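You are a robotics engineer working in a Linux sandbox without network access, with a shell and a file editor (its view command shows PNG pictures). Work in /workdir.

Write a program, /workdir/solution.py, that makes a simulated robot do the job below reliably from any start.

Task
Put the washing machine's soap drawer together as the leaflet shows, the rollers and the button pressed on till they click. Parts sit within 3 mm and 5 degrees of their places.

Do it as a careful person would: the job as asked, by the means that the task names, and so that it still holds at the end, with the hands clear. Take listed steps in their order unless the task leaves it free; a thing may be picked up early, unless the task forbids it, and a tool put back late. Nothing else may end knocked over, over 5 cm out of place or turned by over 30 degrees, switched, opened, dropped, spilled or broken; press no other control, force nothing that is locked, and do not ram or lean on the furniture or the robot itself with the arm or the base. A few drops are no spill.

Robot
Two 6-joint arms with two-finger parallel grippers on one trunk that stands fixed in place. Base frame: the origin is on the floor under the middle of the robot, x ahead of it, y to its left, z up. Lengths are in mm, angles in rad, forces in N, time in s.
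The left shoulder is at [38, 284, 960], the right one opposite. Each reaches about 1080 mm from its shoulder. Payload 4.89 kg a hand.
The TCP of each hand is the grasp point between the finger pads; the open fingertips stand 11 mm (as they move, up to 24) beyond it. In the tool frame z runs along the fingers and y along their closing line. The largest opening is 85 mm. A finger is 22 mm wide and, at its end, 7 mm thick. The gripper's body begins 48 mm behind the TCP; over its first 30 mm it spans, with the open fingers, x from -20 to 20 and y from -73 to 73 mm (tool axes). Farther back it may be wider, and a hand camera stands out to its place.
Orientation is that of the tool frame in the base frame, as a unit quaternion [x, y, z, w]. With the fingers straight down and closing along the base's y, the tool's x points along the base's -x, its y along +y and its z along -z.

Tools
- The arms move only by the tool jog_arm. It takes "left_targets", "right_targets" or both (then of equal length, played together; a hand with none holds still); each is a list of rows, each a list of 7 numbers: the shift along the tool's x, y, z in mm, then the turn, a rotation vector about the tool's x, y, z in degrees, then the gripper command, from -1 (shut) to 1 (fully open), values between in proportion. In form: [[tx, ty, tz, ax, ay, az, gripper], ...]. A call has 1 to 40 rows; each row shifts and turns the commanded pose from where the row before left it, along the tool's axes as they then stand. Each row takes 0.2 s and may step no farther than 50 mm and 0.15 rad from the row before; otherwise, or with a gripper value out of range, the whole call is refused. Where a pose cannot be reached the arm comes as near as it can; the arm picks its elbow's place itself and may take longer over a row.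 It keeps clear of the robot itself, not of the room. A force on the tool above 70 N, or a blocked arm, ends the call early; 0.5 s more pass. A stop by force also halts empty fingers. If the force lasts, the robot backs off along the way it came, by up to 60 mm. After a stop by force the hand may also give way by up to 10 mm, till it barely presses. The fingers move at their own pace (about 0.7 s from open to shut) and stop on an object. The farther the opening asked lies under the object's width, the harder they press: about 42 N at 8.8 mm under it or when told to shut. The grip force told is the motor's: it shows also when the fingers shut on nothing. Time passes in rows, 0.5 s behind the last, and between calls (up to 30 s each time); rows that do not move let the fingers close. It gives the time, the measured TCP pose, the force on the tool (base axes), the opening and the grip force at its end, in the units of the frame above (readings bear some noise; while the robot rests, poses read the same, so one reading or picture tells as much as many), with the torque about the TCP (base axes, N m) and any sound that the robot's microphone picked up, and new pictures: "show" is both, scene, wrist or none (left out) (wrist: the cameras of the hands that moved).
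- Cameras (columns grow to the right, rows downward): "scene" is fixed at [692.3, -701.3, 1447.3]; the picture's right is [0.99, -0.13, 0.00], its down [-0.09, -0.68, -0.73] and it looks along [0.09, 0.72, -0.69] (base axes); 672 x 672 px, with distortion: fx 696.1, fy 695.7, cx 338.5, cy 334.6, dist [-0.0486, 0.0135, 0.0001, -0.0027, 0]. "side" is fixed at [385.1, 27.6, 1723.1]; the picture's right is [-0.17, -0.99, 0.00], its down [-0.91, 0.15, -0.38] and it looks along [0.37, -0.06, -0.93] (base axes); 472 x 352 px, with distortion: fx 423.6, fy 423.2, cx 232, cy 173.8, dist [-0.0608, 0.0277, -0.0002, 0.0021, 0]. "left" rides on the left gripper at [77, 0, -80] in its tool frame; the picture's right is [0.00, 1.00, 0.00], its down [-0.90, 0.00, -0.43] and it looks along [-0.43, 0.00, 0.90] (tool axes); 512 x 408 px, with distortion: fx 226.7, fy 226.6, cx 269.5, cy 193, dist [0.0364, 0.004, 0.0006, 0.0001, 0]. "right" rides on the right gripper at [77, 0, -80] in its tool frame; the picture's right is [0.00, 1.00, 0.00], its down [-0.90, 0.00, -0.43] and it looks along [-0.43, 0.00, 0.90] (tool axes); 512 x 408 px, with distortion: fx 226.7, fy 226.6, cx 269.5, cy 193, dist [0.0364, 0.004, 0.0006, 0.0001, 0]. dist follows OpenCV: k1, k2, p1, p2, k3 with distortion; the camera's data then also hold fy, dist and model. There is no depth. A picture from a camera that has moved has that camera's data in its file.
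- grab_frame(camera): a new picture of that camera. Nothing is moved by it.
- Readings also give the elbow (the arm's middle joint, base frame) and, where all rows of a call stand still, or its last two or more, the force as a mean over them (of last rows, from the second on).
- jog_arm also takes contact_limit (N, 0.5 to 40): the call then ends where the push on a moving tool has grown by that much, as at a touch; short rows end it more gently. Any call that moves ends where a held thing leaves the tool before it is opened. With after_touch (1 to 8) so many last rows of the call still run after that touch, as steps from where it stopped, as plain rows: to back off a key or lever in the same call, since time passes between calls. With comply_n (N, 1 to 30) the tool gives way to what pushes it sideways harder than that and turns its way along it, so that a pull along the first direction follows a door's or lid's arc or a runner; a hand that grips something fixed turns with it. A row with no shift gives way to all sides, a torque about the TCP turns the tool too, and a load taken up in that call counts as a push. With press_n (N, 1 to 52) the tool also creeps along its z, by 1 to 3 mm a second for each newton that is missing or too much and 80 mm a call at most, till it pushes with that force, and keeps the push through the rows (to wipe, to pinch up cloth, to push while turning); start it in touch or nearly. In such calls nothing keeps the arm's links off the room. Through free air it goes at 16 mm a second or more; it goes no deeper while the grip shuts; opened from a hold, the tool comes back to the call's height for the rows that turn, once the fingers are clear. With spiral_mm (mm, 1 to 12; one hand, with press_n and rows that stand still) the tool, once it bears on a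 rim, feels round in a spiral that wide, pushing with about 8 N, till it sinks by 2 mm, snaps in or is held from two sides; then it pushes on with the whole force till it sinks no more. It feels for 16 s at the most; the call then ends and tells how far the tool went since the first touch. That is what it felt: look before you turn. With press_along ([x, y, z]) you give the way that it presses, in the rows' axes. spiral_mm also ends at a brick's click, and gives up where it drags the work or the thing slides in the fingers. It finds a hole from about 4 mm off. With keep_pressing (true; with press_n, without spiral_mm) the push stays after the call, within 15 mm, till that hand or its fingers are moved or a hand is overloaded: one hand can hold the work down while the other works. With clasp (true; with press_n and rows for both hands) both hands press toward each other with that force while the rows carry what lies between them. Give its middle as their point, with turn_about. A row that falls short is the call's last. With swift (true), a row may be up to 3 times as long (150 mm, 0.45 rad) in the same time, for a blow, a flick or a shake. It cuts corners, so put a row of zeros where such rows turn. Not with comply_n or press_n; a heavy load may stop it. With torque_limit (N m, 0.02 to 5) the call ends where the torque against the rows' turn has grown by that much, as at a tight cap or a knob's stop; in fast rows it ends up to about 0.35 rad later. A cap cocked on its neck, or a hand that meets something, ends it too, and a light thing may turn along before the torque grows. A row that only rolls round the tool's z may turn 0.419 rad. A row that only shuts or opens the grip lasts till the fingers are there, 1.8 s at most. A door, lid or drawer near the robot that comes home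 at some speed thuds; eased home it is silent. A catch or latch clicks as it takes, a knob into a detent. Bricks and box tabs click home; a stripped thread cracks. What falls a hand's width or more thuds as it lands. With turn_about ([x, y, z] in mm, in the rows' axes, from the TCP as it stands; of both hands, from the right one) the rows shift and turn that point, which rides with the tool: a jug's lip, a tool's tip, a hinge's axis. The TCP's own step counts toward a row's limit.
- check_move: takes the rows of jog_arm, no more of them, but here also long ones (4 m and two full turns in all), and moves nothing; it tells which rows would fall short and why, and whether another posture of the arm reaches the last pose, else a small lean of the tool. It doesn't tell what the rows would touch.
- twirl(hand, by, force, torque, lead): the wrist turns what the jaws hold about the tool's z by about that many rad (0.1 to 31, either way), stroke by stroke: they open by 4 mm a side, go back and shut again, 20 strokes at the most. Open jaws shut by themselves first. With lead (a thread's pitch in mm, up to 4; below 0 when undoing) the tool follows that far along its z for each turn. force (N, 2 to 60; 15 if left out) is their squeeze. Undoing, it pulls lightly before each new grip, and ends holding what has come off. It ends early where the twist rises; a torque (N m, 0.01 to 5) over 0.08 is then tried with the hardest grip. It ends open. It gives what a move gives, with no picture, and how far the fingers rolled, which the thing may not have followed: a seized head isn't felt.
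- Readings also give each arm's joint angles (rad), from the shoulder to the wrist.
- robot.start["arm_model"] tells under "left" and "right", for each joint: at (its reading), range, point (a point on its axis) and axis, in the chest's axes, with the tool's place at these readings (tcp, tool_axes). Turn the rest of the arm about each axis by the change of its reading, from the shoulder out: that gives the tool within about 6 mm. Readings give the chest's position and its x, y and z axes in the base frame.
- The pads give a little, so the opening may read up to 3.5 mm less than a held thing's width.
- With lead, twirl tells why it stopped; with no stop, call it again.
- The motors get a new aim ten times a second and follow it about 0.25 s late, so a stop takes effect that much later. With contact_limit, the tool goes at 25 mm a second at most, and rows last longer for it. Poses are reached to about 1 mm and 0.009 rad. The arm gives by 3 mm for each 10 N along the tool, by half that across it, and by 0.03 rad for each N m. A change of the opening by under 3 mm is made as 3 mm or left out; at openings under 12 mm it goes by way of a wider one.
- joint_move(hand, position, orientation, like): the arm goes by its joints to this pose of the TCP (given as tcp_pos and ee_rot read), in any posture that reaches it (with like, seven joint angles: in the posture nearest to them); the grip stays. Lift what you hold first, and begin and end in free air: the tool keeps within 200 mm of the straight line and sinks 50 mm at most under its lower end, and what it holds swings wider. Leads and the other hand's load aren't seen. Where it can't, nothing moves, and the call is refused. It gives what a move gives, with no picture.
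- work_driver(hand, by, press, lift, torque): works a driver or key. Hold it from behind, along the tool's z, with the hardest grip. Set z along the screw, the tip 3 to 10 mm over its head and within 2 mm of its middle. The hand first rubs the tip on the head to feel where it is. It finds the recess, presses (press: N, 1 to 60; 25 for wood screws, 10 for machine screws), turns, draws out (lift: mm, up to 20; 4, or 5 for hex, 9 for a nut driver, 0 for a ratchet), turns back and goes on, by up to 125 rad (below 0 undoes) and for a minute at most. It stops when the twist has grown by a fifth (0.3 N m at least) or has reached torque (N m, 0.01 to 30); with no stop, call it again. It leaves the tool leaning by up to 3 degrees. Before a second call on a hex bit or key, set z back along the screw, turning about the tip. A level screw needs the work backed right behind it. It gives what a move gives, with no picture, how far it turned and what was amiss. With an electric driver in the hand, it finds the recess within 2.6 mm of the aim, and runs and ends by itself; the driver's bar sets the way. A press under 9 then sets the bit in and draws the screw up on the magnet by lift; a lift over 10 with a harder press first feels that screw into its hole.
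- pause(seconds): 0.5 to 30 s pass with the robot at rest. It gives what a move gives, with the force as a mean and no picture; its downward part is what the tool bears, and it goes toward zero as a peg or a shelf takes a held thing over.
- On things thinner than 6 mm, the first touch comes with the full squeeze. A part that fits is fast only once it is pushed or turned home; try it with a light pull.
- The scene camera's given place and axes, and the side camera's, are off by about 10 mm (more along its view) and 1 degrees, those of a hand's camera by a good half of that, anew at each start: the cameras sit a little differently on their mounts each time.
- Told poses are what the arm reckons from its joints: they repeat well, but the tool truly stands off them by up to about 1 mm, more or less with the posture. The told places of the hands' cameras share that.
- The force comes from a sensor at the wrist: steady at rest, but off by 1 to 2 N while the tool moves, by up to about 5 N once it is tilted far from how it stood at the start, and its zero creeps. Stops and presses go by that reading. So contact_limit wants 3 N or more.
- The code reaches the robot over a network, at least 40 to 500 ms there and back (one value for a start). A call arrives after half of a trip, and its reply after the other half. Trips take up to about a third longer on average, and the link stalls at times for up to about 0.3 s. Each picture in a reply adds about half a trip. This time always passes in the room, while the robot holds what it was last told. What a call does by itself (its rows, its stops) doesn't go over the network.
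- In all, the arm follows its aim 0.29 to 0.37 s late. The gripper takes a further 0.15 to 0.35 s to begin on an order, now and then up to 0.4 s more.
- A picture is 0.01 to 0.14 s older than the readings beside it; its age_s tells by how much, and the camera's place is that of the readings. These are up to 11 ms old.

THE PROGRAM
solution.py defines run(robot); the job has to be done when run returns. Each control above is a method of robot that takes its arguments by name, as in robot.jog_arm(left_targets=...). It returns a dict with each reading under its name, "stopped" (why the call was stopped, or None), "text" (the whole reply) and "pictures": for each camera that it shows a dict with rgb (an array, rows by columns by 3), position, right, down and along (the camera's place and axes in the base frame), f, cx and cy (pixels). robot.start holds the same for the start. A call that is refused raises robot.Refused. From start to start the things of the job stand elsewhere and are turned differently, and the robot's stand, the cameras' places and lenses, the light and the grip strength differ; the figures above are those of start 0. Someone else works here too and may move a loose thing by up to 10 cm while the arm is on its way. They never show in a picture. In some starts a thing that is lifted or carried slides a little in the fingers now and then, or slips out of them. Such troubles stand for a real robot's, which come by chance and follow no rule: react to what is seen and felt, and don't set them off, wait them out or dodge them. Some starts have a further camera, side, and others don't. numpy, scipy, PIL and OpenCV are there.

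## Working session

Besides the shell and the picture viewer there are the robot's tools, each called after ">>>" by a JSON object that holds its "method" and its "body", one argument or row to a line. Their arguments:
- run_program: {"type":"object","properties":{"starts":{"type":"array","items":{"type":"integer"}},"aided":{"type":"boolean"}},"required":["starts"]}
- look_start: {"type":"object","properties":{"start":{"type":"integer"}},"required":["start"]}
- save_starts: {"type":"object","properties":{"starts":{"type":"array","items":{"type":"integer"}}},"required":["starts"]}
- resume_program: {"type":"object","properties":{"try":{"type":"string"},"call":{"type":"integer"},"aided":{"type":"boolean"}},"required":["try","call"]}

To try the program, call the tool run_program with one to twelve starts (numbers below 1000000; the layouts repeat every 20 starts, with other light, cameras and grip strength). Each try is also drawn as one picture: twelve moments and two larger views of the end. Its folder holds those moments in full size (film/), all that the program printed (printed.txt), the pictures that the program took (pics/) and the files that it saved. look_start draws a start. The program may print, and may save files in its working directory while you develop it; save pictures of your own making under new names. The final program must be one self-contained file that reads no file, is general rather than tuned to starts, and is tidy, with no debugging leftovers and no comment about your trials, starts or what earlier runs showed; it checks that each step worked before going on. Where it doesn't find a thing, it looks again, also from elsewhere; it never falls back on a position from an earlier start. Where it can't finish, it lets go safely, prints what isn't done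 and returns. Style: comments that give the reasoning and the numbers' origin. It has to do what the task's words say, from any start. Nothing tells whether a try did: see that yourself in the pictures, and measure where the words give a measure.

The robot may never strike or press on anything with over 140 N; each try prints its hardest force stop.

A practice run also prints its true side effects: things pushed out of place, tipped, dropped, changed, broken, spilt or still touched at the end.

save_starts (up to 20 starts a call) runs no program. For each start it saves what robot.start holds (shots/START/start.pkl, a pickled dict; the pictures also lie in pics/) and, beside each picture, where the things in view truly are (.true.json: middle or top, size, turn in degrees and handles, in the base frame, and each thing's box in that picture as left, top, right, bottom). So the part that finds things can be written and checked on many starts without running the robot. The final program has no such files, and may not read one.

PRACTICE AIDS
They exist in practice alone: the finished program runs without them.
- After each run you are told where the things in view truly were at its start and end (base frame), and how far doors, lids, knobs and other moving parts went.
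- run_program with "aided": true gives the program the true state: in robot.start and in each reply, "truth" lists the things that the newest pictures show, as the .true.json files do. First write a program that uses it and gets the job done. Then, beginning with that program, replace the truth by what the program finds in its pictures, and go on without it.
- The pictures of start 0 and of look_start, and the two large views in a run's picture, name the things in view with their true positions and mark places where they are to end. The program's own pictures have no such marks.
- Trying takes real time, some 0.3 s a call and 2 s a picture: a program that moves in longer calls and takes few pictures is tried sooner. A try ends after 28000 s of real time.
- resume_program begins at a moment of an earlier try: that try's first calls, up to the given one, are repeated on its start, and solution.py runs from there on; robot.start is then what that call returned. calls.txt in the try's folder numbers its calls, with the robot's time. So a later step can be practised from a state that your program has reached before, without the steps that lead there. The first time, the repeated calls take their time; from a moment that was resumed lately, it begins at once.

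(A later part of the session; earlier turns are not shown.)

>>> {"method": "run_program", "body": {
  "starts": [12001,12104,12205,12307,12408,12509,12611,12712,12813,12916,13017,13118]
}}

```text
start 12001: the program ran to its end; ended at 707 s after 355 calls; force stops 0; side effects: none; picture: runs/049_start12001/film.png
truly, at the start (base frame, mm): soap drawer shell middle [695.0, 21.0, 765.0], turned -179.0 degrees; blue softener insert middle [824.0, 215.0, 766.0], turned -90.0 degrees; white siphon tube middle [666.0, 215.0, 774.0], turned -90.0 degrees; blue softener cover middle [736.0, 215.0, 750.0], turned -90.0 degrees; pink bleach insert middle [686.0, 408.0, 762.0], turned 83.0 degrees; white siphon tube middle [666.0, 305.0, 774.0], turned -90.0 degrees; pink bleach cover middle [795.0, 314.0, 750.0], turned 165.0 degrees; blue liquid flap middle [751.0, -281.0, 772.0], turned -94.0 degrees; grey prewash comb middle [758.0, -181.0, 772.0], turned -94.0 degrees; white front panel middle [823.0, -235.0, 778.0], turned -94.0 degrees; black guide roller middle [699.0, -167.0, 751.0], turned -94.0 degrees; black guide roller middle [691.0, -287.0, 751.0], turned -94.0 degrees; orange release button middle [695.0, -227.0, 752.0], turned -94.0 degrees; cup tray middle [750.0, 260.0, 746.0], turned -90.0 degrees; panel tray middle [754.0, -231.0, 749.0], turned -94.0 degrees
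truly, at the end (base frame, mm): soap drawer shell middle [696.0, 19.0, 765.0], turned -178.0 degrees; blue softener insert middle [695.0, 68.0, 766.0], turned 2.0 degrees; white siphon tube middle [698.0, -18.0, 780.0], turned -94.0 degrees; blue softener cover middle [695.0, 68.0, 788.0], turned -178.0 degrees; pink bleach insert middle [698.0, -18.0, 766.0], turned 2.0 degrees; white siphon tube middle [695.0, 68.0, 780.0], turned -85.0 degrees; pink bleach cover middle [698.0, -18.0, 788.0], turned 2.0 degrees; blue liquid flap middle [747.0, -12.0, 772.0], turned 2.0 degrees; grey prewash comb middle [645.0, 35.0, 772.0], turned 2.0 degrees; white front panel middle [693.0, 132.0, 774.0], turned -178.0 degrees; black guide roller middle [791.0, -71.0, 770.0], turned -105.0 degrees; black guide roller middle [607.0, -77.0, 770.0], turned -92.0 degrees; orange release button middle [699.0, -71.0, 784.0], turned -3.0 degrees; cup tray middle [750.0, 260.0, 746.0], turned -90.0 degrees; panel tray middle [754.0, -231.0, 749.0], turned -94.0 degrees
The soap drawer is put together.

start 12104: the program ran to its end; ended at 745 s after 376 calls; force stops 0; side effects: none; picture: runs/049_start12104/film.png
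truly, at the start (base frame, mm): soap drawer shell middle [749.0, 64.0, 765.0], turned 80.0 degrees; blue softener insert middle [874.0, 265.0, 766.0], turned -90.0 degrees; white siphon tube middle [716.0, 265.0, 774.0], turned -90.0 degrees; blue softener cover middle [786.0, 265.0, 750.0], turned -90.0 degrees; pink bleach insert middle [789.0, 463.0, 762.0], turned 123.0 degrees; white siphon tube middle [716.0, 355.0, 774.0], turned -90.0 degrees; pink bleach cover middle [786.0, 355.0, 750.0], turned -90.0 degrees; blue liquid flap middle [800.0, -230.0, 772.0], turned -90.0 degrees; grey prewash comb middle [800.0, -130.0, 772.0], turned -90.0 degrees; white front panel middle [869.0, -180.0, 778.0], turned -90.0 degrees; black guide roller middle [740.0, -120.0, 751.0], turned -90.0 degrees; black guide roller middle [740.0, -240.0, 751.0], turned -90.0 degrees; orange release button middle [740.0, -180.0, 752.0], turned -90.0 degrees; cup tray middle [800.0, 310.0, 746.0], turned -90.0 degrees; panel tray middle [800.0, -180.0, 749.0], turned -90.0 degrees
truly, at the end (base frame, mm): soap drawer shell middle [749.0, 67.0, 765.0], turned 81.0 degrees; blue softener insert middle [799.0, 59.0, 766.0], turned -99.0 degrees; white siphon tube middle [799.0, 59.0, 780.0], turned -113.0 degrees; blue softener cover middle [799.0, 59.0, 788.0], turned -100.0 degrees; pink bleach insert middle [714.0, 72.0, 766.0], turned 80.0 degrees; white siphon tube middle [714.0, 72.0, 780.0], turned -116.0 degrees; pink bleach cover middle [714.0, 72.0, 788.0], turned -99.0 degrees; blue liquid flap middle [709.0, 23.0, 772.0], turned -99.0 degrees; grey prewash comb middle [775.0, 114.0, 772.0], turned -99.0 degrees; white front panel middle [861.0, 49.0, 774.0], turned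 81.0 degrees; black guide roller middle [672.0, 173.0, 770.0], turned -23.0 degrees; black guide roller middle [642.0, -9.0, 770.0], turned -9.0 degrees; orange release button middle [660.0, 82.0, 784.0], turned -115.0 degrees; cup tray middle [800.0, 310.0, 746.0], turned -90.0 degrees
The soap drawer is put together.

start 12205: the program ran to its end; ended at 674 s after 321 calls; force stops 0; side effects: none; picture: runs/049_start12205/film.png
truly, at the start (base frame, mm): soap drawer shell middle [770.0, -84.0, 765.0], turned -97.0 degrees; blue softener insert middle [837.0, 112.0, 766.0], turned -87.0 degrees; white siphon tube middle [679.0, 105.0, 774.0], turned -87.0 degrees; blue softener cover middle [749.0, 108.0, 750.0], turned -87.0 degrees; pink bleach insert middle [847.0, 332.0, 762.0], turned 108.0 degrees; white siphon tube middle [675.0, 195.0, 774.0], turned -87.0 degrees; pink bleach cover middle [740.0, 303.0, 747.0], turned -34.0 degrees; blue liquid flap middle [715.0, -385.0, 772.0], turned -96.0 degrees; grey prewash comb middle [725.0, -285.0, 772.0], turned -96.0 degrees; white front panel middle [788.0, -342.0, 778.0], turned -96.0 degrees; black guide roller middle [666.0, -269.0, 751.0], turned -96.0 degrees; black guide roller middle [654.0, -389.0, 751.0], turned -96.0 degrees; orange release button middle [660.0, -329.0, 752.0], turned -96.0 degrees; panel tray middle [720.0, -335.0, 749.0], turned -96.0 degrees; cup tray middle [761.0, 154.0, 746.0], turned -87.0 degrees
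truly, at the end (base frame, mm): soap drawer shell middle [769.0, -83.0, 765.0], turned -96.0 degrees; blue softener insert middle [720.0, -78.0, 766.0], turned -96.0 degrees; white siphon tube middle [805.0, -87.0, 780.0], turned -80.0 degrees; blue softener cover middle [721.0, -78.0, 788.0], turned -96.0 degrees; pink bleach insert middle [806.0, -88.0, 766.0], turned 84.0 degrees; white siphon tube middle [721.0, -78.0, 780.0], turned -95.0 degrees; pink bleach cover middle [806.0, -88.0, 788.0], turned -97.0 degrees; blue liquid flap middle [806.0, -36.0, 772.0], turned -96.0 degrees; grey prewash comb middle [746.0, -131.0, 772.0], turned -96.0 degrees; white front panel middle [656.0, -70.0, 774.0], turned -96.0 degrees; black guide roller middle [872.0, -2.0, 770.0], turned -147.0 degrees; black guide roller middle [851.0, -185.0, 770.0], turned 2.0 degrees; orange release button middle [859.0, -93.0, 784.0], turned -104.0 degrees; panel tray middle [720.0, -335.0, 749.0], turned -96.0 degrees
The soap drawer is put together.

start 12307: the program ran to its end; ended at 833 s after 325 calls; force stops 0; side effects: none; picture: runs/049_start12307/film.png
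truly, at the start (base frame, mm): soap drawer shell middle [693.0, 26.0, 765.0], turned -94.0 degrees; blue softener insert middle [824.0, 215.0, 766.0], turned -90.0 degrees; white siphon tube middle [666.0, 215.0, 774.0], turned -90.0 degrees; blue softener cover middle [736.0, 215.0, 750.0], turned -90.0 degrees; pink bleach insert middle [755.0, 409.0, 762.0], turned 138.0 degrees; white siphon tube middle [666.0, 305.0, 774.0], turned -90.0 degrees; pink bleach cover middle [716.0, 312.0, 750.0], turned -3.0 degrees; blue liquid flap middle [738.0, -285.0, 772.0], turned -92.0 degrees; grey prewash comb middle [741.0, -185.0, 772.0], turned -92.0 degrees; white front panel middle [808.0, -237.0, 778.0], turned -92.0 degrees; black guide roller middle [682.0, -173.0, 751.0], turned -92.0 degrees; black guide roller middle [678.0, -293.0, 751.0], turned -92.0 degrees; orange release button middle [680.0, -233.0, 752.0], turned -92.0 degrees; panel tray middle [740.0, -235.0, 749.0], turned -92.0 degrees; cup tray middle [750.0, 260.0, 746.0], turned -90.0 degrees
truly, at the end (base frame, mm): soap drawer shell middle [694.0, 28.0, 765.0], turned -94.0 degrees; blue softener insert middle [645.0, 30.0, 766.0], turned -94.0 degrees; white siphon tube middle [731.0, 24.0, 780.0], turned -104.0 degrees; blue softener cover middle [645.0, 30.0, 788.0], turned -94.0 degrees; pink bleach insert middle [731.0, 24.0, 766.0], turned 86.0 degrees; white siphon tube middle [645.0, 30.0, 780.0], turned -103.0 degrees; pink bleach cover middle [731.0, 25.0, 788.0], turned -94.0 degrees; blue liquid flap middle [729.0, 76.0, 772.0], turned -94.0 degrees; grey prewash comb middle [673.0, -21.0, 772.0], turned -94.0 degrees; white front panel middle [581.0, 35.0, 774.0], turned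 -94.0 degrees; black guide roller middle [793.0, 113.0, 770.0], turned -156.0 degrees; black guide roller middle [781.0, -70.0, 770.0], turned -7.0 degrees; orange release button middle [784.0, 22.0, 784.0], turned -97.0 degrees; cup tray middle [750.0, 260.0, 746.0], turned -90.0 degrees; panel tray middle [740.0, -235.0, 749.0], turned -92.0 degrees
blue insert: it is not where it was
The soap drawer is put together.

start 12408: the program ran to its end; ended at 734 s after 328 calls; force stops 0; side effects: none; picture: runs/049_start12408/film.png
truly, at the start (base frame, mm): soap drawer shell middle [789.0, 69.0, 765.0], turned -89.0 degrees; blue softener insert middle [831.0, 270.0, 766.0], turned -87.0 degrees; white siphon tube middle [673.0, 261.0, 774.0], turned -87.0 degrees; blue softener cover middle [743.0, 265.0, 750.0], turned -87.0 degrees; pink bleach insert middle [843.0, 449.0, 762.0], turned 105.0 degrees; white siphon tube middle [668.0, 351.0, 774.0], turned -87.0 degrees; pink bleach cover middle [785.0, 342.0, 750.0], turned -150.0 degrees; blue liquid flap middle [750.0, -230.0, 772.0], turned -90.0 degrees; grey prewash comb middle [750.0, -130.0, 772.0], turned -90.0 degrees; white front panel middle [819.0, -180.0, 778.0], turned -90.0 degrees; black guide roller middle [690.0, -120.0, 751.0], turned -90.0 degrees; black guide roller middle [690.0, -240.0, 751.0], turned -90.0 degrees; orange release button middle [690.0, -180.0, 752.0], turned -90.0 degrees; panel tray middle [750.0, -180.0, 749.0], turned -90.0 degrees; cup tray middle [754.0, 311.0, 746.0], turned -87.0 degrees
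truly, at the end (base frame, mm): soap drawer shell middle [792.0, 70.0, 765.0], turned -89.0 degrees; blue softener insert middle [742.0, 68.0, 766.0], turned -89.0 degrees; white siphon tube middle [743.0, 69.0, 780.0], turned -102.0 degrees; blue softener cover middle [742.0, 68.0, 788.0], turned -89.0 degrees; pink bleach insert middle [828.0, 70.0, 766.0], turned 91.0 degrees; white siphon tube middle [828.0, 70.0, 780.0], turned -111.0 degrees; pink bleach cover middle [828.0, 70.0, 788.0], turned -89.0 degrees; blue liquid flap middle [822.0, 121.0, 772.0], turned -89.0 degrees; grey prewash comb middle [775.0, 19.0, 772.0], turned -89.0 degrees; white front panel middle [678.0, 68.0, 774.0], turned -89.0 degrees; black guide roller middle [883.0, 163.0, 770.0], turned 34.0 degrees; black guide roller middle [886.0, -21.0, 770.0], turned -1.0 degrees; orange release button middle [882.0, 71.0, 784.0], turned -62.0 degrees; cup tray middle [754.0, 311.0, 746.0], turned -87.0 degrees
The soap drawer is put together.

start 12509: the program ran to its end; ended at 771 s after 357 calls; force stops 0; side effects: none; picture: runs/049_start12509/film.png
truly, at the start (base frame, mm): soap drawer shell middle [853.0, -31.0, 765.0], turned -95.0 degrees; blue softener insert middle [894.0, 166.0, 766.0], turned -97.0 degrees; white siphon tube middle [737.0, 184.0, 774.0], turned -97.0 degrees; blue softener cover middle [807.0, 176.0, 750.0], turned -97.0 degrees; pink bleach insert middle [887.0, 262.0, 766.0], turned -116.0 degrees; white siphon tube middle [748.0, 274.0, 774.0], turned -97.0 degrees; pink bleach cover middle [830.0, 348.0, 749.0], turned -78.0 degrees; blue liquid flap middle [878.0, -330.0, 772.0], turned -88.0 degrees; grey prewash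 comb middle [874.0, -230.0, 772.0], turned -88.0 degrees; white front panel middle [945.0, -277.0, 778.0], turned -88.0 degrees; black guide roller middle [814.0, -223.0, 751.0], turned -88.0 degrees; black guide roller middle [819.0, -343.0, 751.0], turned -88.0 degrees; orange release button middle [816.0, -283.0, 752.0], turned -88.0 degrees; cup tray middle [826.0, 219.0, 746.0], turned -97.0 degrees
truly, at the end (base frame, mm): soap drawer shell middle [814.0, -30.0, 765.0], turned -94.0 degrees; blue softener insert middle [765.0, -28.0, 766.0], turned -94.0 degrees; white siphon tube middle [851.0, -33.0, 780.0], turned -124.0 degrees; blue softener cover middle [764.0, -28.0, 789.0], turned -94.0 degrees; pink bleach insert middle [850.0, -34.0, 766.0], turned -94.0 degrees; white siphon tube middle [765.0, -28.0, 780.0], turned -107.0 degrees; pink bleach cover middle [850.0, -33.0, 788.0], turned -94.0 degrees; blue liquid flap middle [850.0, 18.0, 772.0], turned -94.0 degrees; grey prewash comb middle [793.0, -79.0, 772.0], turned -94.0 degrees; white front panel middle [700.0, -23.0, 774.0], turned -94.0 degrees; black guide roller middle [913.0, 55.0, 770.0], turned -138.0 degrees; black guide roller middle [900.0, -129.0, 770.0], turned -3.0 degrees; orange release button middle [904.0, -37.0, 784.0], turned -80.0 degrees
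The soap drawer is put together.

start 12611: the program ran to its end; ended at 777 s after 342 calls; force stops 0; side effects: none; picture: runs/049_start12611/film.png
truly, at the start (base frame, mm): soap drawer shell middle [732.0, -16.0, 765.0], turned -91.0 degrees; blue softener insert middle [824.0, 165.0, 766.0], turned -90.0 degrees; white siphon tube middle [666.0, 165.0, 774.0], turned -90.0 degrees; blue softener cover middle [736.0, 165.0, 750.0], turned -90.0 degrees; pink bleach insert middle [729.0, 241.0, 766.0], turned -17.0 degrees; white siphon tube middle [666.0, 255.0, 774.0], turned -90.0 degrees; pink bleach cover middle [797.0, 381.0, 747.0], turned -40.0 degrees; blue liquid flap middle [720.0, -330.0, 772.0], turned -82.0 degrees; grey prewash comb middle [707.0, -231.0, 772.0], turned -82.0 degrees; white front panel middle [781.0, -272.0, 778.0], turned -82.0 degrees; black guide roller middle [646.0, -229.0, 751.0], turned -82.0 degrees; black guide roller middle [662.0, -348.0, 751.0], turned -82.0 degrees; orange release button middle [654.0, -289.0, 752.0], turned -82.0 degrees; cup tray middle [750.0, 210.0, 746.0], turned -90.0 degrees; panel tray middle [713.0, -281.0, 749.0], turned -82.0 degrees
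truly, at the end (base frame, mm): soap drawer shell middle [733.0, -16.0, 765.0], turned -91.0 degrees; blue softener insert middle [684.0, -16.0, 766.0], turned -91.0 degrees; white siphon tube middle [770.0, -18.0, 780.0], turned -87.0 degrees; blue softener cover middle [685.0, -16.0, 789.0], turned -91.0 degrees; pink bleach insert middle [770.0, -17.0, 766.0], turned -91.0 degrees; white siphon tube middle [684.0, -17.0, 780.0], turned -110.0 degrees; pink bleach cover middle [770.0, -18.0, 788.0], turned -91.0 degrees; blue liquid flap middle [766.0, 34.0, 772.0], turned -91.0 degrees; grey prewash comb middle [715.0, -66.0, 772.0], turned -91.0 degrees; white front panel middle [620.0, -14.0, 774.0], turned -91.0 degrees; black guide roller middle [828.0, 74.0, 770.0], turned -128.0 degrees; black guide roller middle [825.0, -110.0, 770.0], turned 7.0 degrees; orange release button middle [823.0, -18.0, 784.0], turned -79.0 degrees; panel tray middle [713.0, -281.0, 749.0], turned -82.0 degrees; cup tray middle [750.0, 210.0, 746.0], turned -90.0 degrees
The soap drawer is put together.

start 12712: the program ran to its end; ended at 720 s after 340 calls; force stops 0; side effects: none; picture: runs/049_start12712/film.png
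truly, at the start (base frame, mm): soap drawer shell middle [729.0, 17.0, 765.0], turned -91.0 degrees; blue softener insert middle [814.0, 219.0, 766.0], turned -86.0 degrees; white siphon tube middle [656.0, 208.0, 774.0], turned -86.0 degrees; blue softener cover middle [726.0, 213.0, 750.0], turned -86.0 degrees; pink bleach insert middle [807.0, 309.0, 766.0], turned -86.0 degrees; white siphon tube middle [650.0, 298.0, 774.0], turned -86.0 degrees; pink bleach cover middle [731.0, 322.0, 750.0], turned -4.0 degrees; blue liquid flap middle [759.0, -283.0, 772.0], turned -82.0 degrees; grey prewash comb middle [746.0, -184.0, 772.0], turned -82.0 degrees; white front panel middle [821.0, -225.0, 778.0], turned -82.0 degrees; black guide roller middle [685.0, -182.0, 751.0], turned -82.0 degrees; black guide roller middle [701.0, -301.0, 751.0], turned -82.0 degrees; orange release button middle [693.0, -242.0, 752.0], turned -82.0 degrees; panel tray middle [753.0, -234.0, 749.0], turned -82.0 degrees; cup tray middle [737.0, 259.0, 746.0], turned -86.0 degrees
truly, at the end (base frame, mm): soap drawer shell middle [727.0, 17.0, 765.0], turned -92.0 degrees; blue softener insert middle [678.0, 18.0, 766.0], turned -92.0 degrees; white siphon tube middle [678.0, 18.0, 780.0], turned -88.0 degrees; blue softener cover middle [678.0, 19.0, 788.0], turned -93.0 degrees; pink bleach insert middle [764.0, 15.0, 766.0], turned -92.0 degrees; white siphon tube middle [764.0, 15.0, 780.0], turned -110.0 degrees; pink bleach cover middle [764.0, 15.0, 788.0], turned -91.0 degrees; blue liquid flap middle [761.0, 67.0, 772.0], turned -92.0 degrees; grey prewash comb middle [708.0, -32.0, 772.0], turned -92.0 degrees; white front panel middle [614.0, 22.0, 774.0], turned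 -92.0 degrees; black guide roller middle [824.0, 106.0, 770.0], turned 37.0 degrees; black guide roller middle [817.0, -78.0, 770.0], turned 8.0 degrees; orange release button middle [817.0, 14.0, 784.0], turned -82.0 degrees; cup tray middle [737.0, 259.0, 746.0], turned -86.0 degrees; panel tray middle [753.0, -234.0, 749.0], turned -82.0 degrees
The soap drawer is put together.

start 12813: the program ran to its end; ended at 707 s after 328 calls; force stops 0; side effects: none; picture: runs/049_start12813/film.png
truly, at the start (base frame, mm): soap drawer shell middle [760.0, -42.0, 765.0], turned -92.0 degrees; blue softener insert middle [794.0, 145.0, 766.0], turned -102.0 degrees; white siphon tube middle [640.0, 178.0, 774.0], turned -102.0 degrees; blue softener cover middle [708.0, 164.0, 750.0], turned -102.0 degrees; pink bleach insert middle [823.0, 371.0, 762.0], turned -17.0 degrees; white siphon tube middle [659.0, 266.0, 774.0], turned -102.0 degrees; pink bleach cover middle [711.0, 356.0, 747.0], turned 94.0 degrees; blue liquid flap middle [783.0, -331.0, 772.0], turned -88.0 degrees; grey prewash comb middle [779.0, -231.0, 772.0], turned -88.0 degrees; white front panel middle [850.0, -278.0, 778.0], turned -88.0 degrees; black guide roller middle [719.0, -223.0, 751.0], turned -88.0 degrees; black guide roller middle [724.0, -343.0, 751.0], turned -88.0 degrees; orange release button middle [721.0, -283.0, 752.0], turned -88.0 degrees; cup tray middle [732.0, 205.0, 746.0], turned -102.0 degrees; panel tray middle [781.0, -281.0, 749.0], turned -88.0 degrees
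truly, at the end (base frame, mm): soap drawer shell middle [762.0, -42.0, 765.0], turned -93.0 degrees; blue softener insert middle [713.0, -41.0, 766.0], turned -93.0 degrees; white siphon tube middle [800.0, -44.0, 780.0], turned -117.0 degrees; blue softener cover middle [712.0, -41.0, 788.0], turned -93.0 degrees; pink bleach insert middle [799.0, -45.0, 766.0], turned -93.0 degrees; white siphon tube middle [713.0, -41.0, 780.0], turned -138.0 degrees; pink bleach cover middle [799.0, -44.0, 788.0], turned 87.0 degrees; blue liquid flap middle [797.0, 7.0, 772.0], turned -92.0 degrees; grey prewash comb middle [742.0, -91.0, 772.0], turned -92.0 degrees; white front panel middle [649.0, -36.0, 774.0], turned -93.0 degrees; black guide roller middle [860.0, 46.0, 770.0], turned -136.0 degrees; black guide roller middle [851.0, -138.0, 770.0], turned 1.0 degrees; orange release button middle [852.0, -46.0, 784.0], turned -91.0 degrees; panel tray middle [781.0, -281.0, 749.0], turned -88.0 degrees; cup tray middle [732.0, 205.0, 746.0], turned -102.0 degrees
The soap drawer is put together.

start 12916: the program ran to its end; ended at 812 s after 347 calls; force stops 0; side effects: none; picture: runs/049_start12916/film.png
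truly, at the start (base frame, mm): soap drawer shell middle [794.0, 122.0, 765.0], turned -92.0 degrees; blue softener insert middle [824.0, 315.0, 766.0], turned -90.0 degrees; white siphon tube middle [666.0, 315.0, 774.0], turned -90.0 degrees; blue softener cover middle [736.0, 315.0, 750.0], turned -90.0 degrees; pink bleach insert middle [788.0, 395.0, 766.0], turned 119.0 degrees; white siphon tube middle [666.0, 405.0, 774.0], turned -90.0 degrees; pink bleach cover middle [698.0, 515.0, 747.0], turned -12.0 degrees; blue liquid flap middle [746.0, -180.0, 772.0], turned -84.0 degrees; grey prewash comb middle [735.0, -81.0, 772.0], turned -84.0 degrees; white front panel middle [809.0, -123.0, 778.0], turned -84.0 degrees; black guide roller middle [675.0, -77.0, 751.0], turned -84.0 degrees; black guide roller middle [687.0, -196.0, 751.0], turned -84.0 degrees; orange release button middle [681.0, -137.0, 752.0], turned -84.0 degrees; panel tray middle [740.0, -131.0, 749.0], turned -84.0 degrees; cup tray middle [750.0, 360.0, 746.0], turned -90.0 degrees
truly, at the end (base frame, mm): soap drawer shell middle [755.0, 122.0, 765.0], turned -92.0 degrees; blue softener insert middle [706.0, 123.0, 766.0], turned -92.0 degrees; white siphon tube middle [706.0, 123.0, 780.0], turned -106.0 degrees; blue softener cover middle [706.0, 123.0, 788.0], turned -92.0 degrees; pink bleach insert middle [792.0, 121.0, 766.0], turned 88.0 degrees; white siphon tube middle [792.0, 121.0, 780.0], turned -121.0 degrees; pink bleach cover middle [792.0, 121.0, 789.0], turned -92.0 degrees; blue liquid flap middle [789.0, 172.0, 772.0], turned -92.0 degrees; grey prewash comb middle [735.0, 73.0, 772.0], turned -92.0 degrees; white front panel middle [642.0, 126.0, 774.0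], turned -92.0 degrees; black guide roller middle [845.0, 27.0, 770.0], turned -147.0 degrees; black guide roller middle [851.0, 211.0, 770.0], turned 37.0 degrees; orange release button middle [845.0, 119.0, 784.0], turned -56.0 degrees; cup tray middle [750.0, 360.0, 746.0], turned -90.0 degrees
The soap drawer is put together.

start 13017: the program ran to its end; ended at 873 s after 354 calls; force stops 0; side effects: none; picture: runs/049_start13017/film.png
truly, at the start (base frame, mm): soap drawer shell middle [753.0, 28.0, 765.0], turned -84.0 degrees; blue softener insert middle [824.0, 215.0, 766.0], turned -90.0 degrees; white siphon tube middle [666.0, 215.0, 774.0], turned -90.0 degrees; blue softener cover middle [736.0, 215.0, 750.0], turned -90.0 degrees; pink bleach insert middle [894.0, 413.0, 762.0], turned -64.0 degrees; white siphon tube middle [666.0, 305.0, 774.0], turned -90.0 degrees; pink bleach cover middle [736.0, 305.0, 750.0], turned -90.0 degrees; blue liquid flap middle [734.0, -282.0, 772.0], turned -94.0 degrees; grey prewash comb middle [741.0, -182.0, 772.0], turned -94.0 degrees; white front panel middle [806.0, -237.0, 778.0], turned -94.0 degrees; black guide roller middle [681.0, -168.0, 751.0], turned -94.0 degrees; black guide roller middle [673.0, -288.0, 751.0], turned -94.0 degrees; orange release button middle [677.0, -228.0, 752.0], turned -94.0 degrees; cup tray middle [750.0, 260.0, 746.0], turned -90.0 degrees; panel tray middle [737.0, -232.0, 749.0], turned -94.0 degrees
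truly, at the end (base frame, mm): soap drawer shell middle [753.0, 27.0, 765.0], turned -84.0 degrees; blue softener insert middle [704.0, 21.0, 766.0], turned -84.0 degrees; white siphon tube middle [790.0, 29.0, 780.0], turned -117.0 degrees; blue softener cover middle [705.0, 21.0, 788.0], turned -84.0 degrees; pink bleach insert middle [790.0, 30.0, 766.0], turned -84.0 degrees; white siphon tube middle [705.0, 21.0, 780.0], turned -113.0 degrees; pink bleach cover middle [790.0, 29.0, 788.0], turned -84.0 degrees; blue liquid flap middle [781.0, 80.0, 772.0], turned -84.0 degrees; grey prewash comb middle [740.0, -25.0, 772.0], turned -84.0 degrees; white front panel middle [640.0, 15.0, 774.0], turned -84.0 degrees; black guide roller middle [837.0, 127.0, 770.0], turned -148.0 degrees; black guide roller middle [855.0, -56.0, 770.0], turned 2.0 degrees; orange release button middle [843.0, 36.0, 784.0], turned -40.0 degrees; cup tray middle [750.0, 260.0, 746.0], turned -90.0 degrees; panel tray middle [737.0, -232.0, 749.0], turned -94.0 degrees
pink insert: the left hand did not get there: stopped in row 2 (left hand): the held thing left the tool; the commanded pose is now the measured one
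The soap drawer is put together.

start 13118: the program ran to its end; ended at 851 s after 338 calls; force stops 0; side effects: none; picture: runs/049_start13118/film.png
truly, at the start (base frame, mm): soap drawer shell middle [838.0, -26.0, 765.0], turned -96.0 degrees; blue softener insert middle [924.0, 165.0, 766.0], turned -90.0 degrees; white siphon tube middle [766.0, 165.0, 774.0], turned -90.0 degrees; blue softener cover middle [836.0, 165.0, 750.0], turned -90.0 degrees; pink bleach insert middle [867.0, 255.0, 766.0], turned -118.0 degrees; white siphon tube middle [766.0, 255.0, 774.0], turned -90.0 degrees; pink bleach cover middle [861.0, 382.0, 747.0], turned 109.0 degrees; blue liquid flap middle [825.0, -327.0, 772.0], turned -88.0 degrees; grey prewash comb middle [821.0, -227.0, 772.0], turned -88.0 degrees; white front panel middle [891.0, -274.0, 778.0], turned -88.0 degrees; black guide roller middle [760.0, -220.0, 751.0], turned -88.0 degrees; black guide roller middle [765.0, -340.0, 751.0], turned -88.0 degrees; orange release button middle [763.0, -280.0, 752.0], turned -88.0 degrees; cup tray middle [850.0, 210.0, 746.0], turned -90.0 degrees
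truly, at the end (base frame, mm): soap drawer shell middle [799.0, -26.0, 765.0], turned -95.0 degrees; blue softener insert middle [750.0, -22.0, 766.0], turned -95.0 degrees; white siphon tube middle [750.0, -22.0, 780.0], turned -107.0 degrees; blue softener cover middle [750.0, -22.0, 788.0], turned -96.0 degrees; pink bleach insert middle [836.0, -30.0, 766.0], turned -95.0 degrees; white siphon tube middle [836.0, -30.0, 780.0], turned -106.0 degrees; pink bleach cover middle [836.0, -30.0, 788.0], turned 85.0 degrees; blue liquid flap middle [836.0, 21.0, 772.0], turned -96.0 degrees; grey prewash comb middle [776.0, -74.0, 772.0], turned -95.0 degrees; white front panel middle [686.0, -15.0, 774.0], turned -95.0 degrees; black guide roller middle [900.0, 57.0, 770.0], turned -139.0 degrees; black guide roller middle [883.0, -126.0, 770.0], turned 175.0 degrees; orange release button middle [889.0, -34.0, 784.0], turned -79.0 degrees; panel tray middle [823.0, -277.0, 749.0], turned -88.0 degrees
blue insert: it is not where it was
The soap drawer is put together.
```

```bash
cd /workdir && cmp solution.py sol_049.py && echo same && wc -l solution.py && ls && ls runs | tail -15 && ls runs/049_start13017 && cat runs/049_start13017/printed.txt | tail -60
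```

```text
same
1993 solution.py
ORC.pkl
ba.py
body.py
chk.py
dbg.py
dev.py
dims.py
dr.py
dr2.py
ed.py
exp1.py
exp10.py
exp11.py
exp12.py
exp13.py
exp2.py
exp3.py
exp4.py
exp5.py
exp6.py
exp7.py
exp8.py
exp9.py
final.py
lay.py
lg.sh
lib0.py
mg.py
mk.sh
mont.py
ortho.py
p2.sh
pics
pv.py
rim.py
rp.py
rp10617.pkl
rp6518.pkl
runs
shots
sol_029.py
sol_041.py
sol_042.py
sol_049.py
solution.py
src
src_016
src_018
src_020
src_022
src_028
src_029
src_041
src_v1
start0
sv.py
t1.py
t10.py
t11.py
t12.py
t13.py
t14.py
t15.py
t16.py
t17.py
t18.py
t19.py
t2.py
t20.py
t21.py
t22.py
t23.py
t24.py
t25.py
t26.py
t27.py
t28.py
t29.py
t3.py
t30.py
t31.py
t4.py
t5.py
t6.py
t7.py
t8.py
t9.py
tr.py
tt.py
v
var1.py
046_start10617
047_start4102
048_start5011
049_start12001
049_start12104
049_start12205
049_start12307
049_start12408
049_start12509
049_start12611
049_start12712
049_start12813
049_start12916
049_start13017
049_start13118
calls.txt
film
film.png
pics
printed.txt
solution.py
pink insert: the left hand did not get there: stopped in row 2 (left hand): the held thing left the tool; the commanded pose is now the measured one
The soap drawer is put together.
```

View /workdir/runs/049_start13017/film.png

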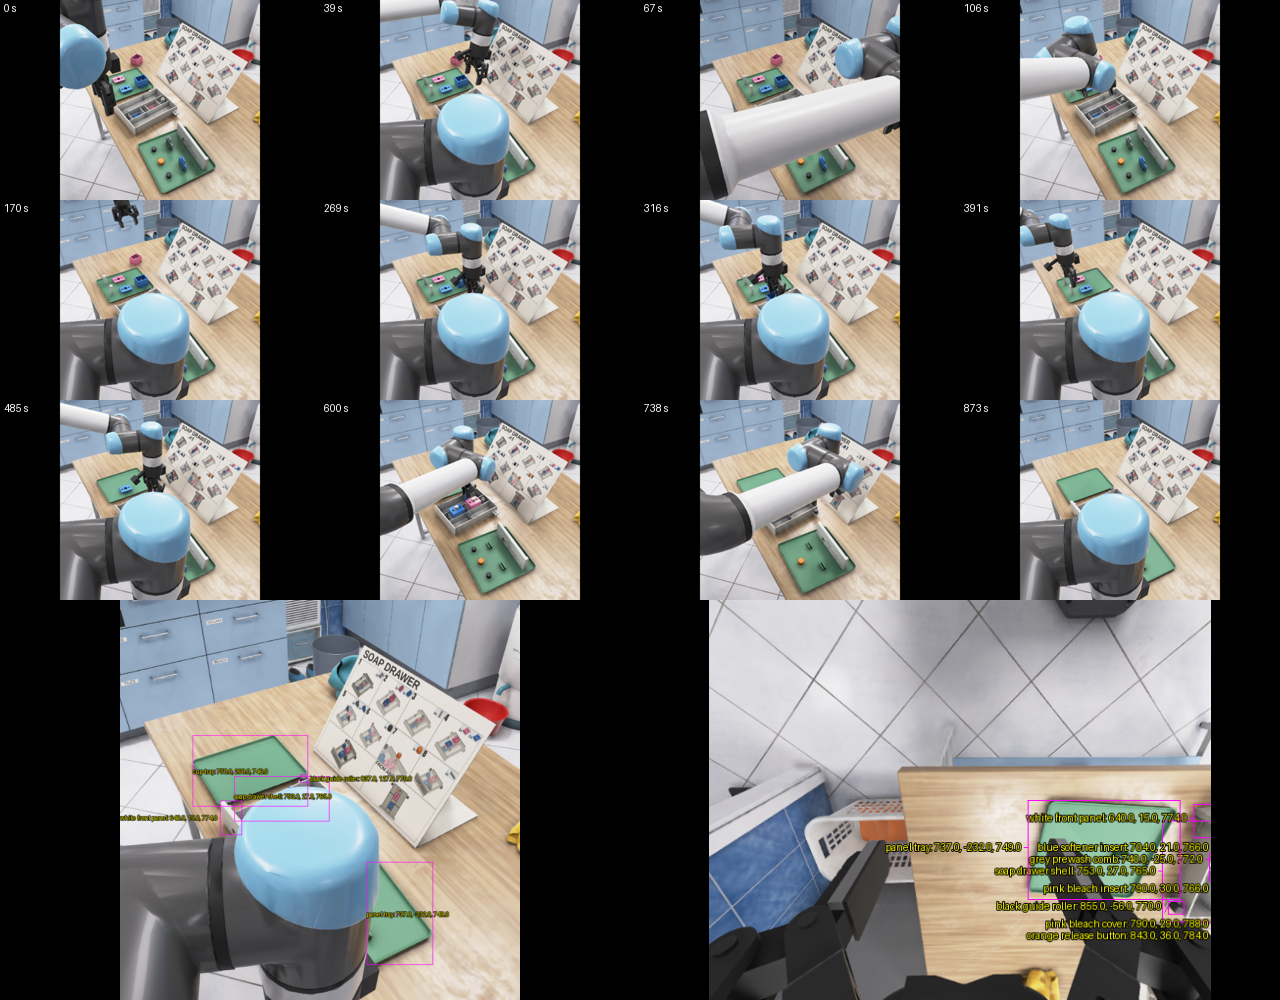

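```bash
cd /workdir && cat chk.py | cut -c1-260 | head -80; echo ----; ls runs/049_start13017/film runs/049_start13017/pics | head -40; echo ----; grep -rl "guide roller" runs/049_start13017 2>/dev/null | head; echo ----; for d in runs/049_*; do echo "== $d"; cat $d/printed.txt; done; echo; diff sol_042.py solution.py | head -120
```

```text
import pickle,sys,glob,numpy as np
seat={'blue softener insert':[(-50,0,766)],'pink bleach insert':[(36.5,0,766)],'white siphon tube':[(-50,0,780),(36.5,0,780)],'blue softener cover':[(-50,0,788.5)],'pink bleach cover':[(36.5,0,788.5)],
'blue liquid flap':[(32,50.4,772)],'grey prewash comb':[(-18,-50.4,772)],'white front panel':[(-114,0,774)],'black guide roller':[(93,92,769.6),(93,-92,769.6)],'orange release button':[(90,0,784)]}
for r in sorted(glob.glob(f'runs/{sys.argv[1]}*')):
    D=pickle.load(open(r+'/D.pkl','rb'));T=D['views'][-1]['truth']
    if not T: continue
    sh=[t for t in T if 'shell' in t['name']]
    if not sh: print(r,'no shell');continue
    sh=sh[0];a=np.radians(sh['yaw']+90)
    if D.get('shell') is not None: a=np.arctan2(D['shell'][1,0],D['shell'][0,0])
    R=np.array([[np.cos(a),np.sin(a)],[-np.sin(a),np.cos(a)]]);s=''
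    for t in T:
        if t['name'] in seat:
            p=np.r_[R@(np.array(t['centre'][:2])-sh['centre'][:2]),t['centre'][2]]
            e=min((p-np.array(q) for q in seat[t['name']]),key=np.linalg.norm)
            s+=' %s%.1f/%d'%(''.join(w[0] for w in t['name'].split()),np.linalg.norm(e),t['tilt'])
    print(r[5:],s)
----
runs/049_start13017/film:
00_0s.png
01_39s.png
02_67s.png
03_106s.png
04_170s.png
05_269s.png
06_316s.png
07_391s.png
08_485s.png
09_600s.png
10_738s.png
11_873s.png

runs/049_start13017/pics:
000_left.json
000_left.png
000_right.json
000_right.png
000_scene.json
000_scene.png
000_side.json
000_side.png
002_left.json
002_left.png
003_left.json
003_left.png
005_left.json
005_left.png
006_left.json
006_left.png
007_left.json
007_left.png
009_left.json
009_left.png
011_left.json
011_left.png
012_left.json
012_left.png
013_left.json
----
----
== runs/049_start12001
The soap drawer is put together.
== runs/049_start12104
The soap drawer is put together.
== runs/049_start12205
The soap drawer is put together.
== runs/049_start12307
blue insert: it is not where it was
The soap drawer is put together.
== runs/049_start12408
The soap drawer is put together.
== runs/049_start12509
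The soap drawer is put together.
== runs/049_start12611
The soap drawer is put together.
== runs/049_start12712
The soap drawer is put together.
== runs/049_start12813
The soap drawer is put together.
== runs/049_start12916
The soap drawer is put together.
== runs/049_start13017
pink insert: the left hand did not get there: stopped in row 2 (left hand): the held thing left the tool; the commanded pose is now the measured one
The soap drawer is put together.
== runs/049_start13118
blue insert: it is not where it was
The soap drawer is put together.

1512c1512,1513
<     tops = [shift(y=aside) @ facing @ shift(z=7.5 - tip_of(width))
---
>     # A held panel's place is less sure, so the pads stay 4 mm short of the ledge on its back.
>     tops = [shift(y=aside) @ facing @ shift(z=5 - tip_of(width))
```

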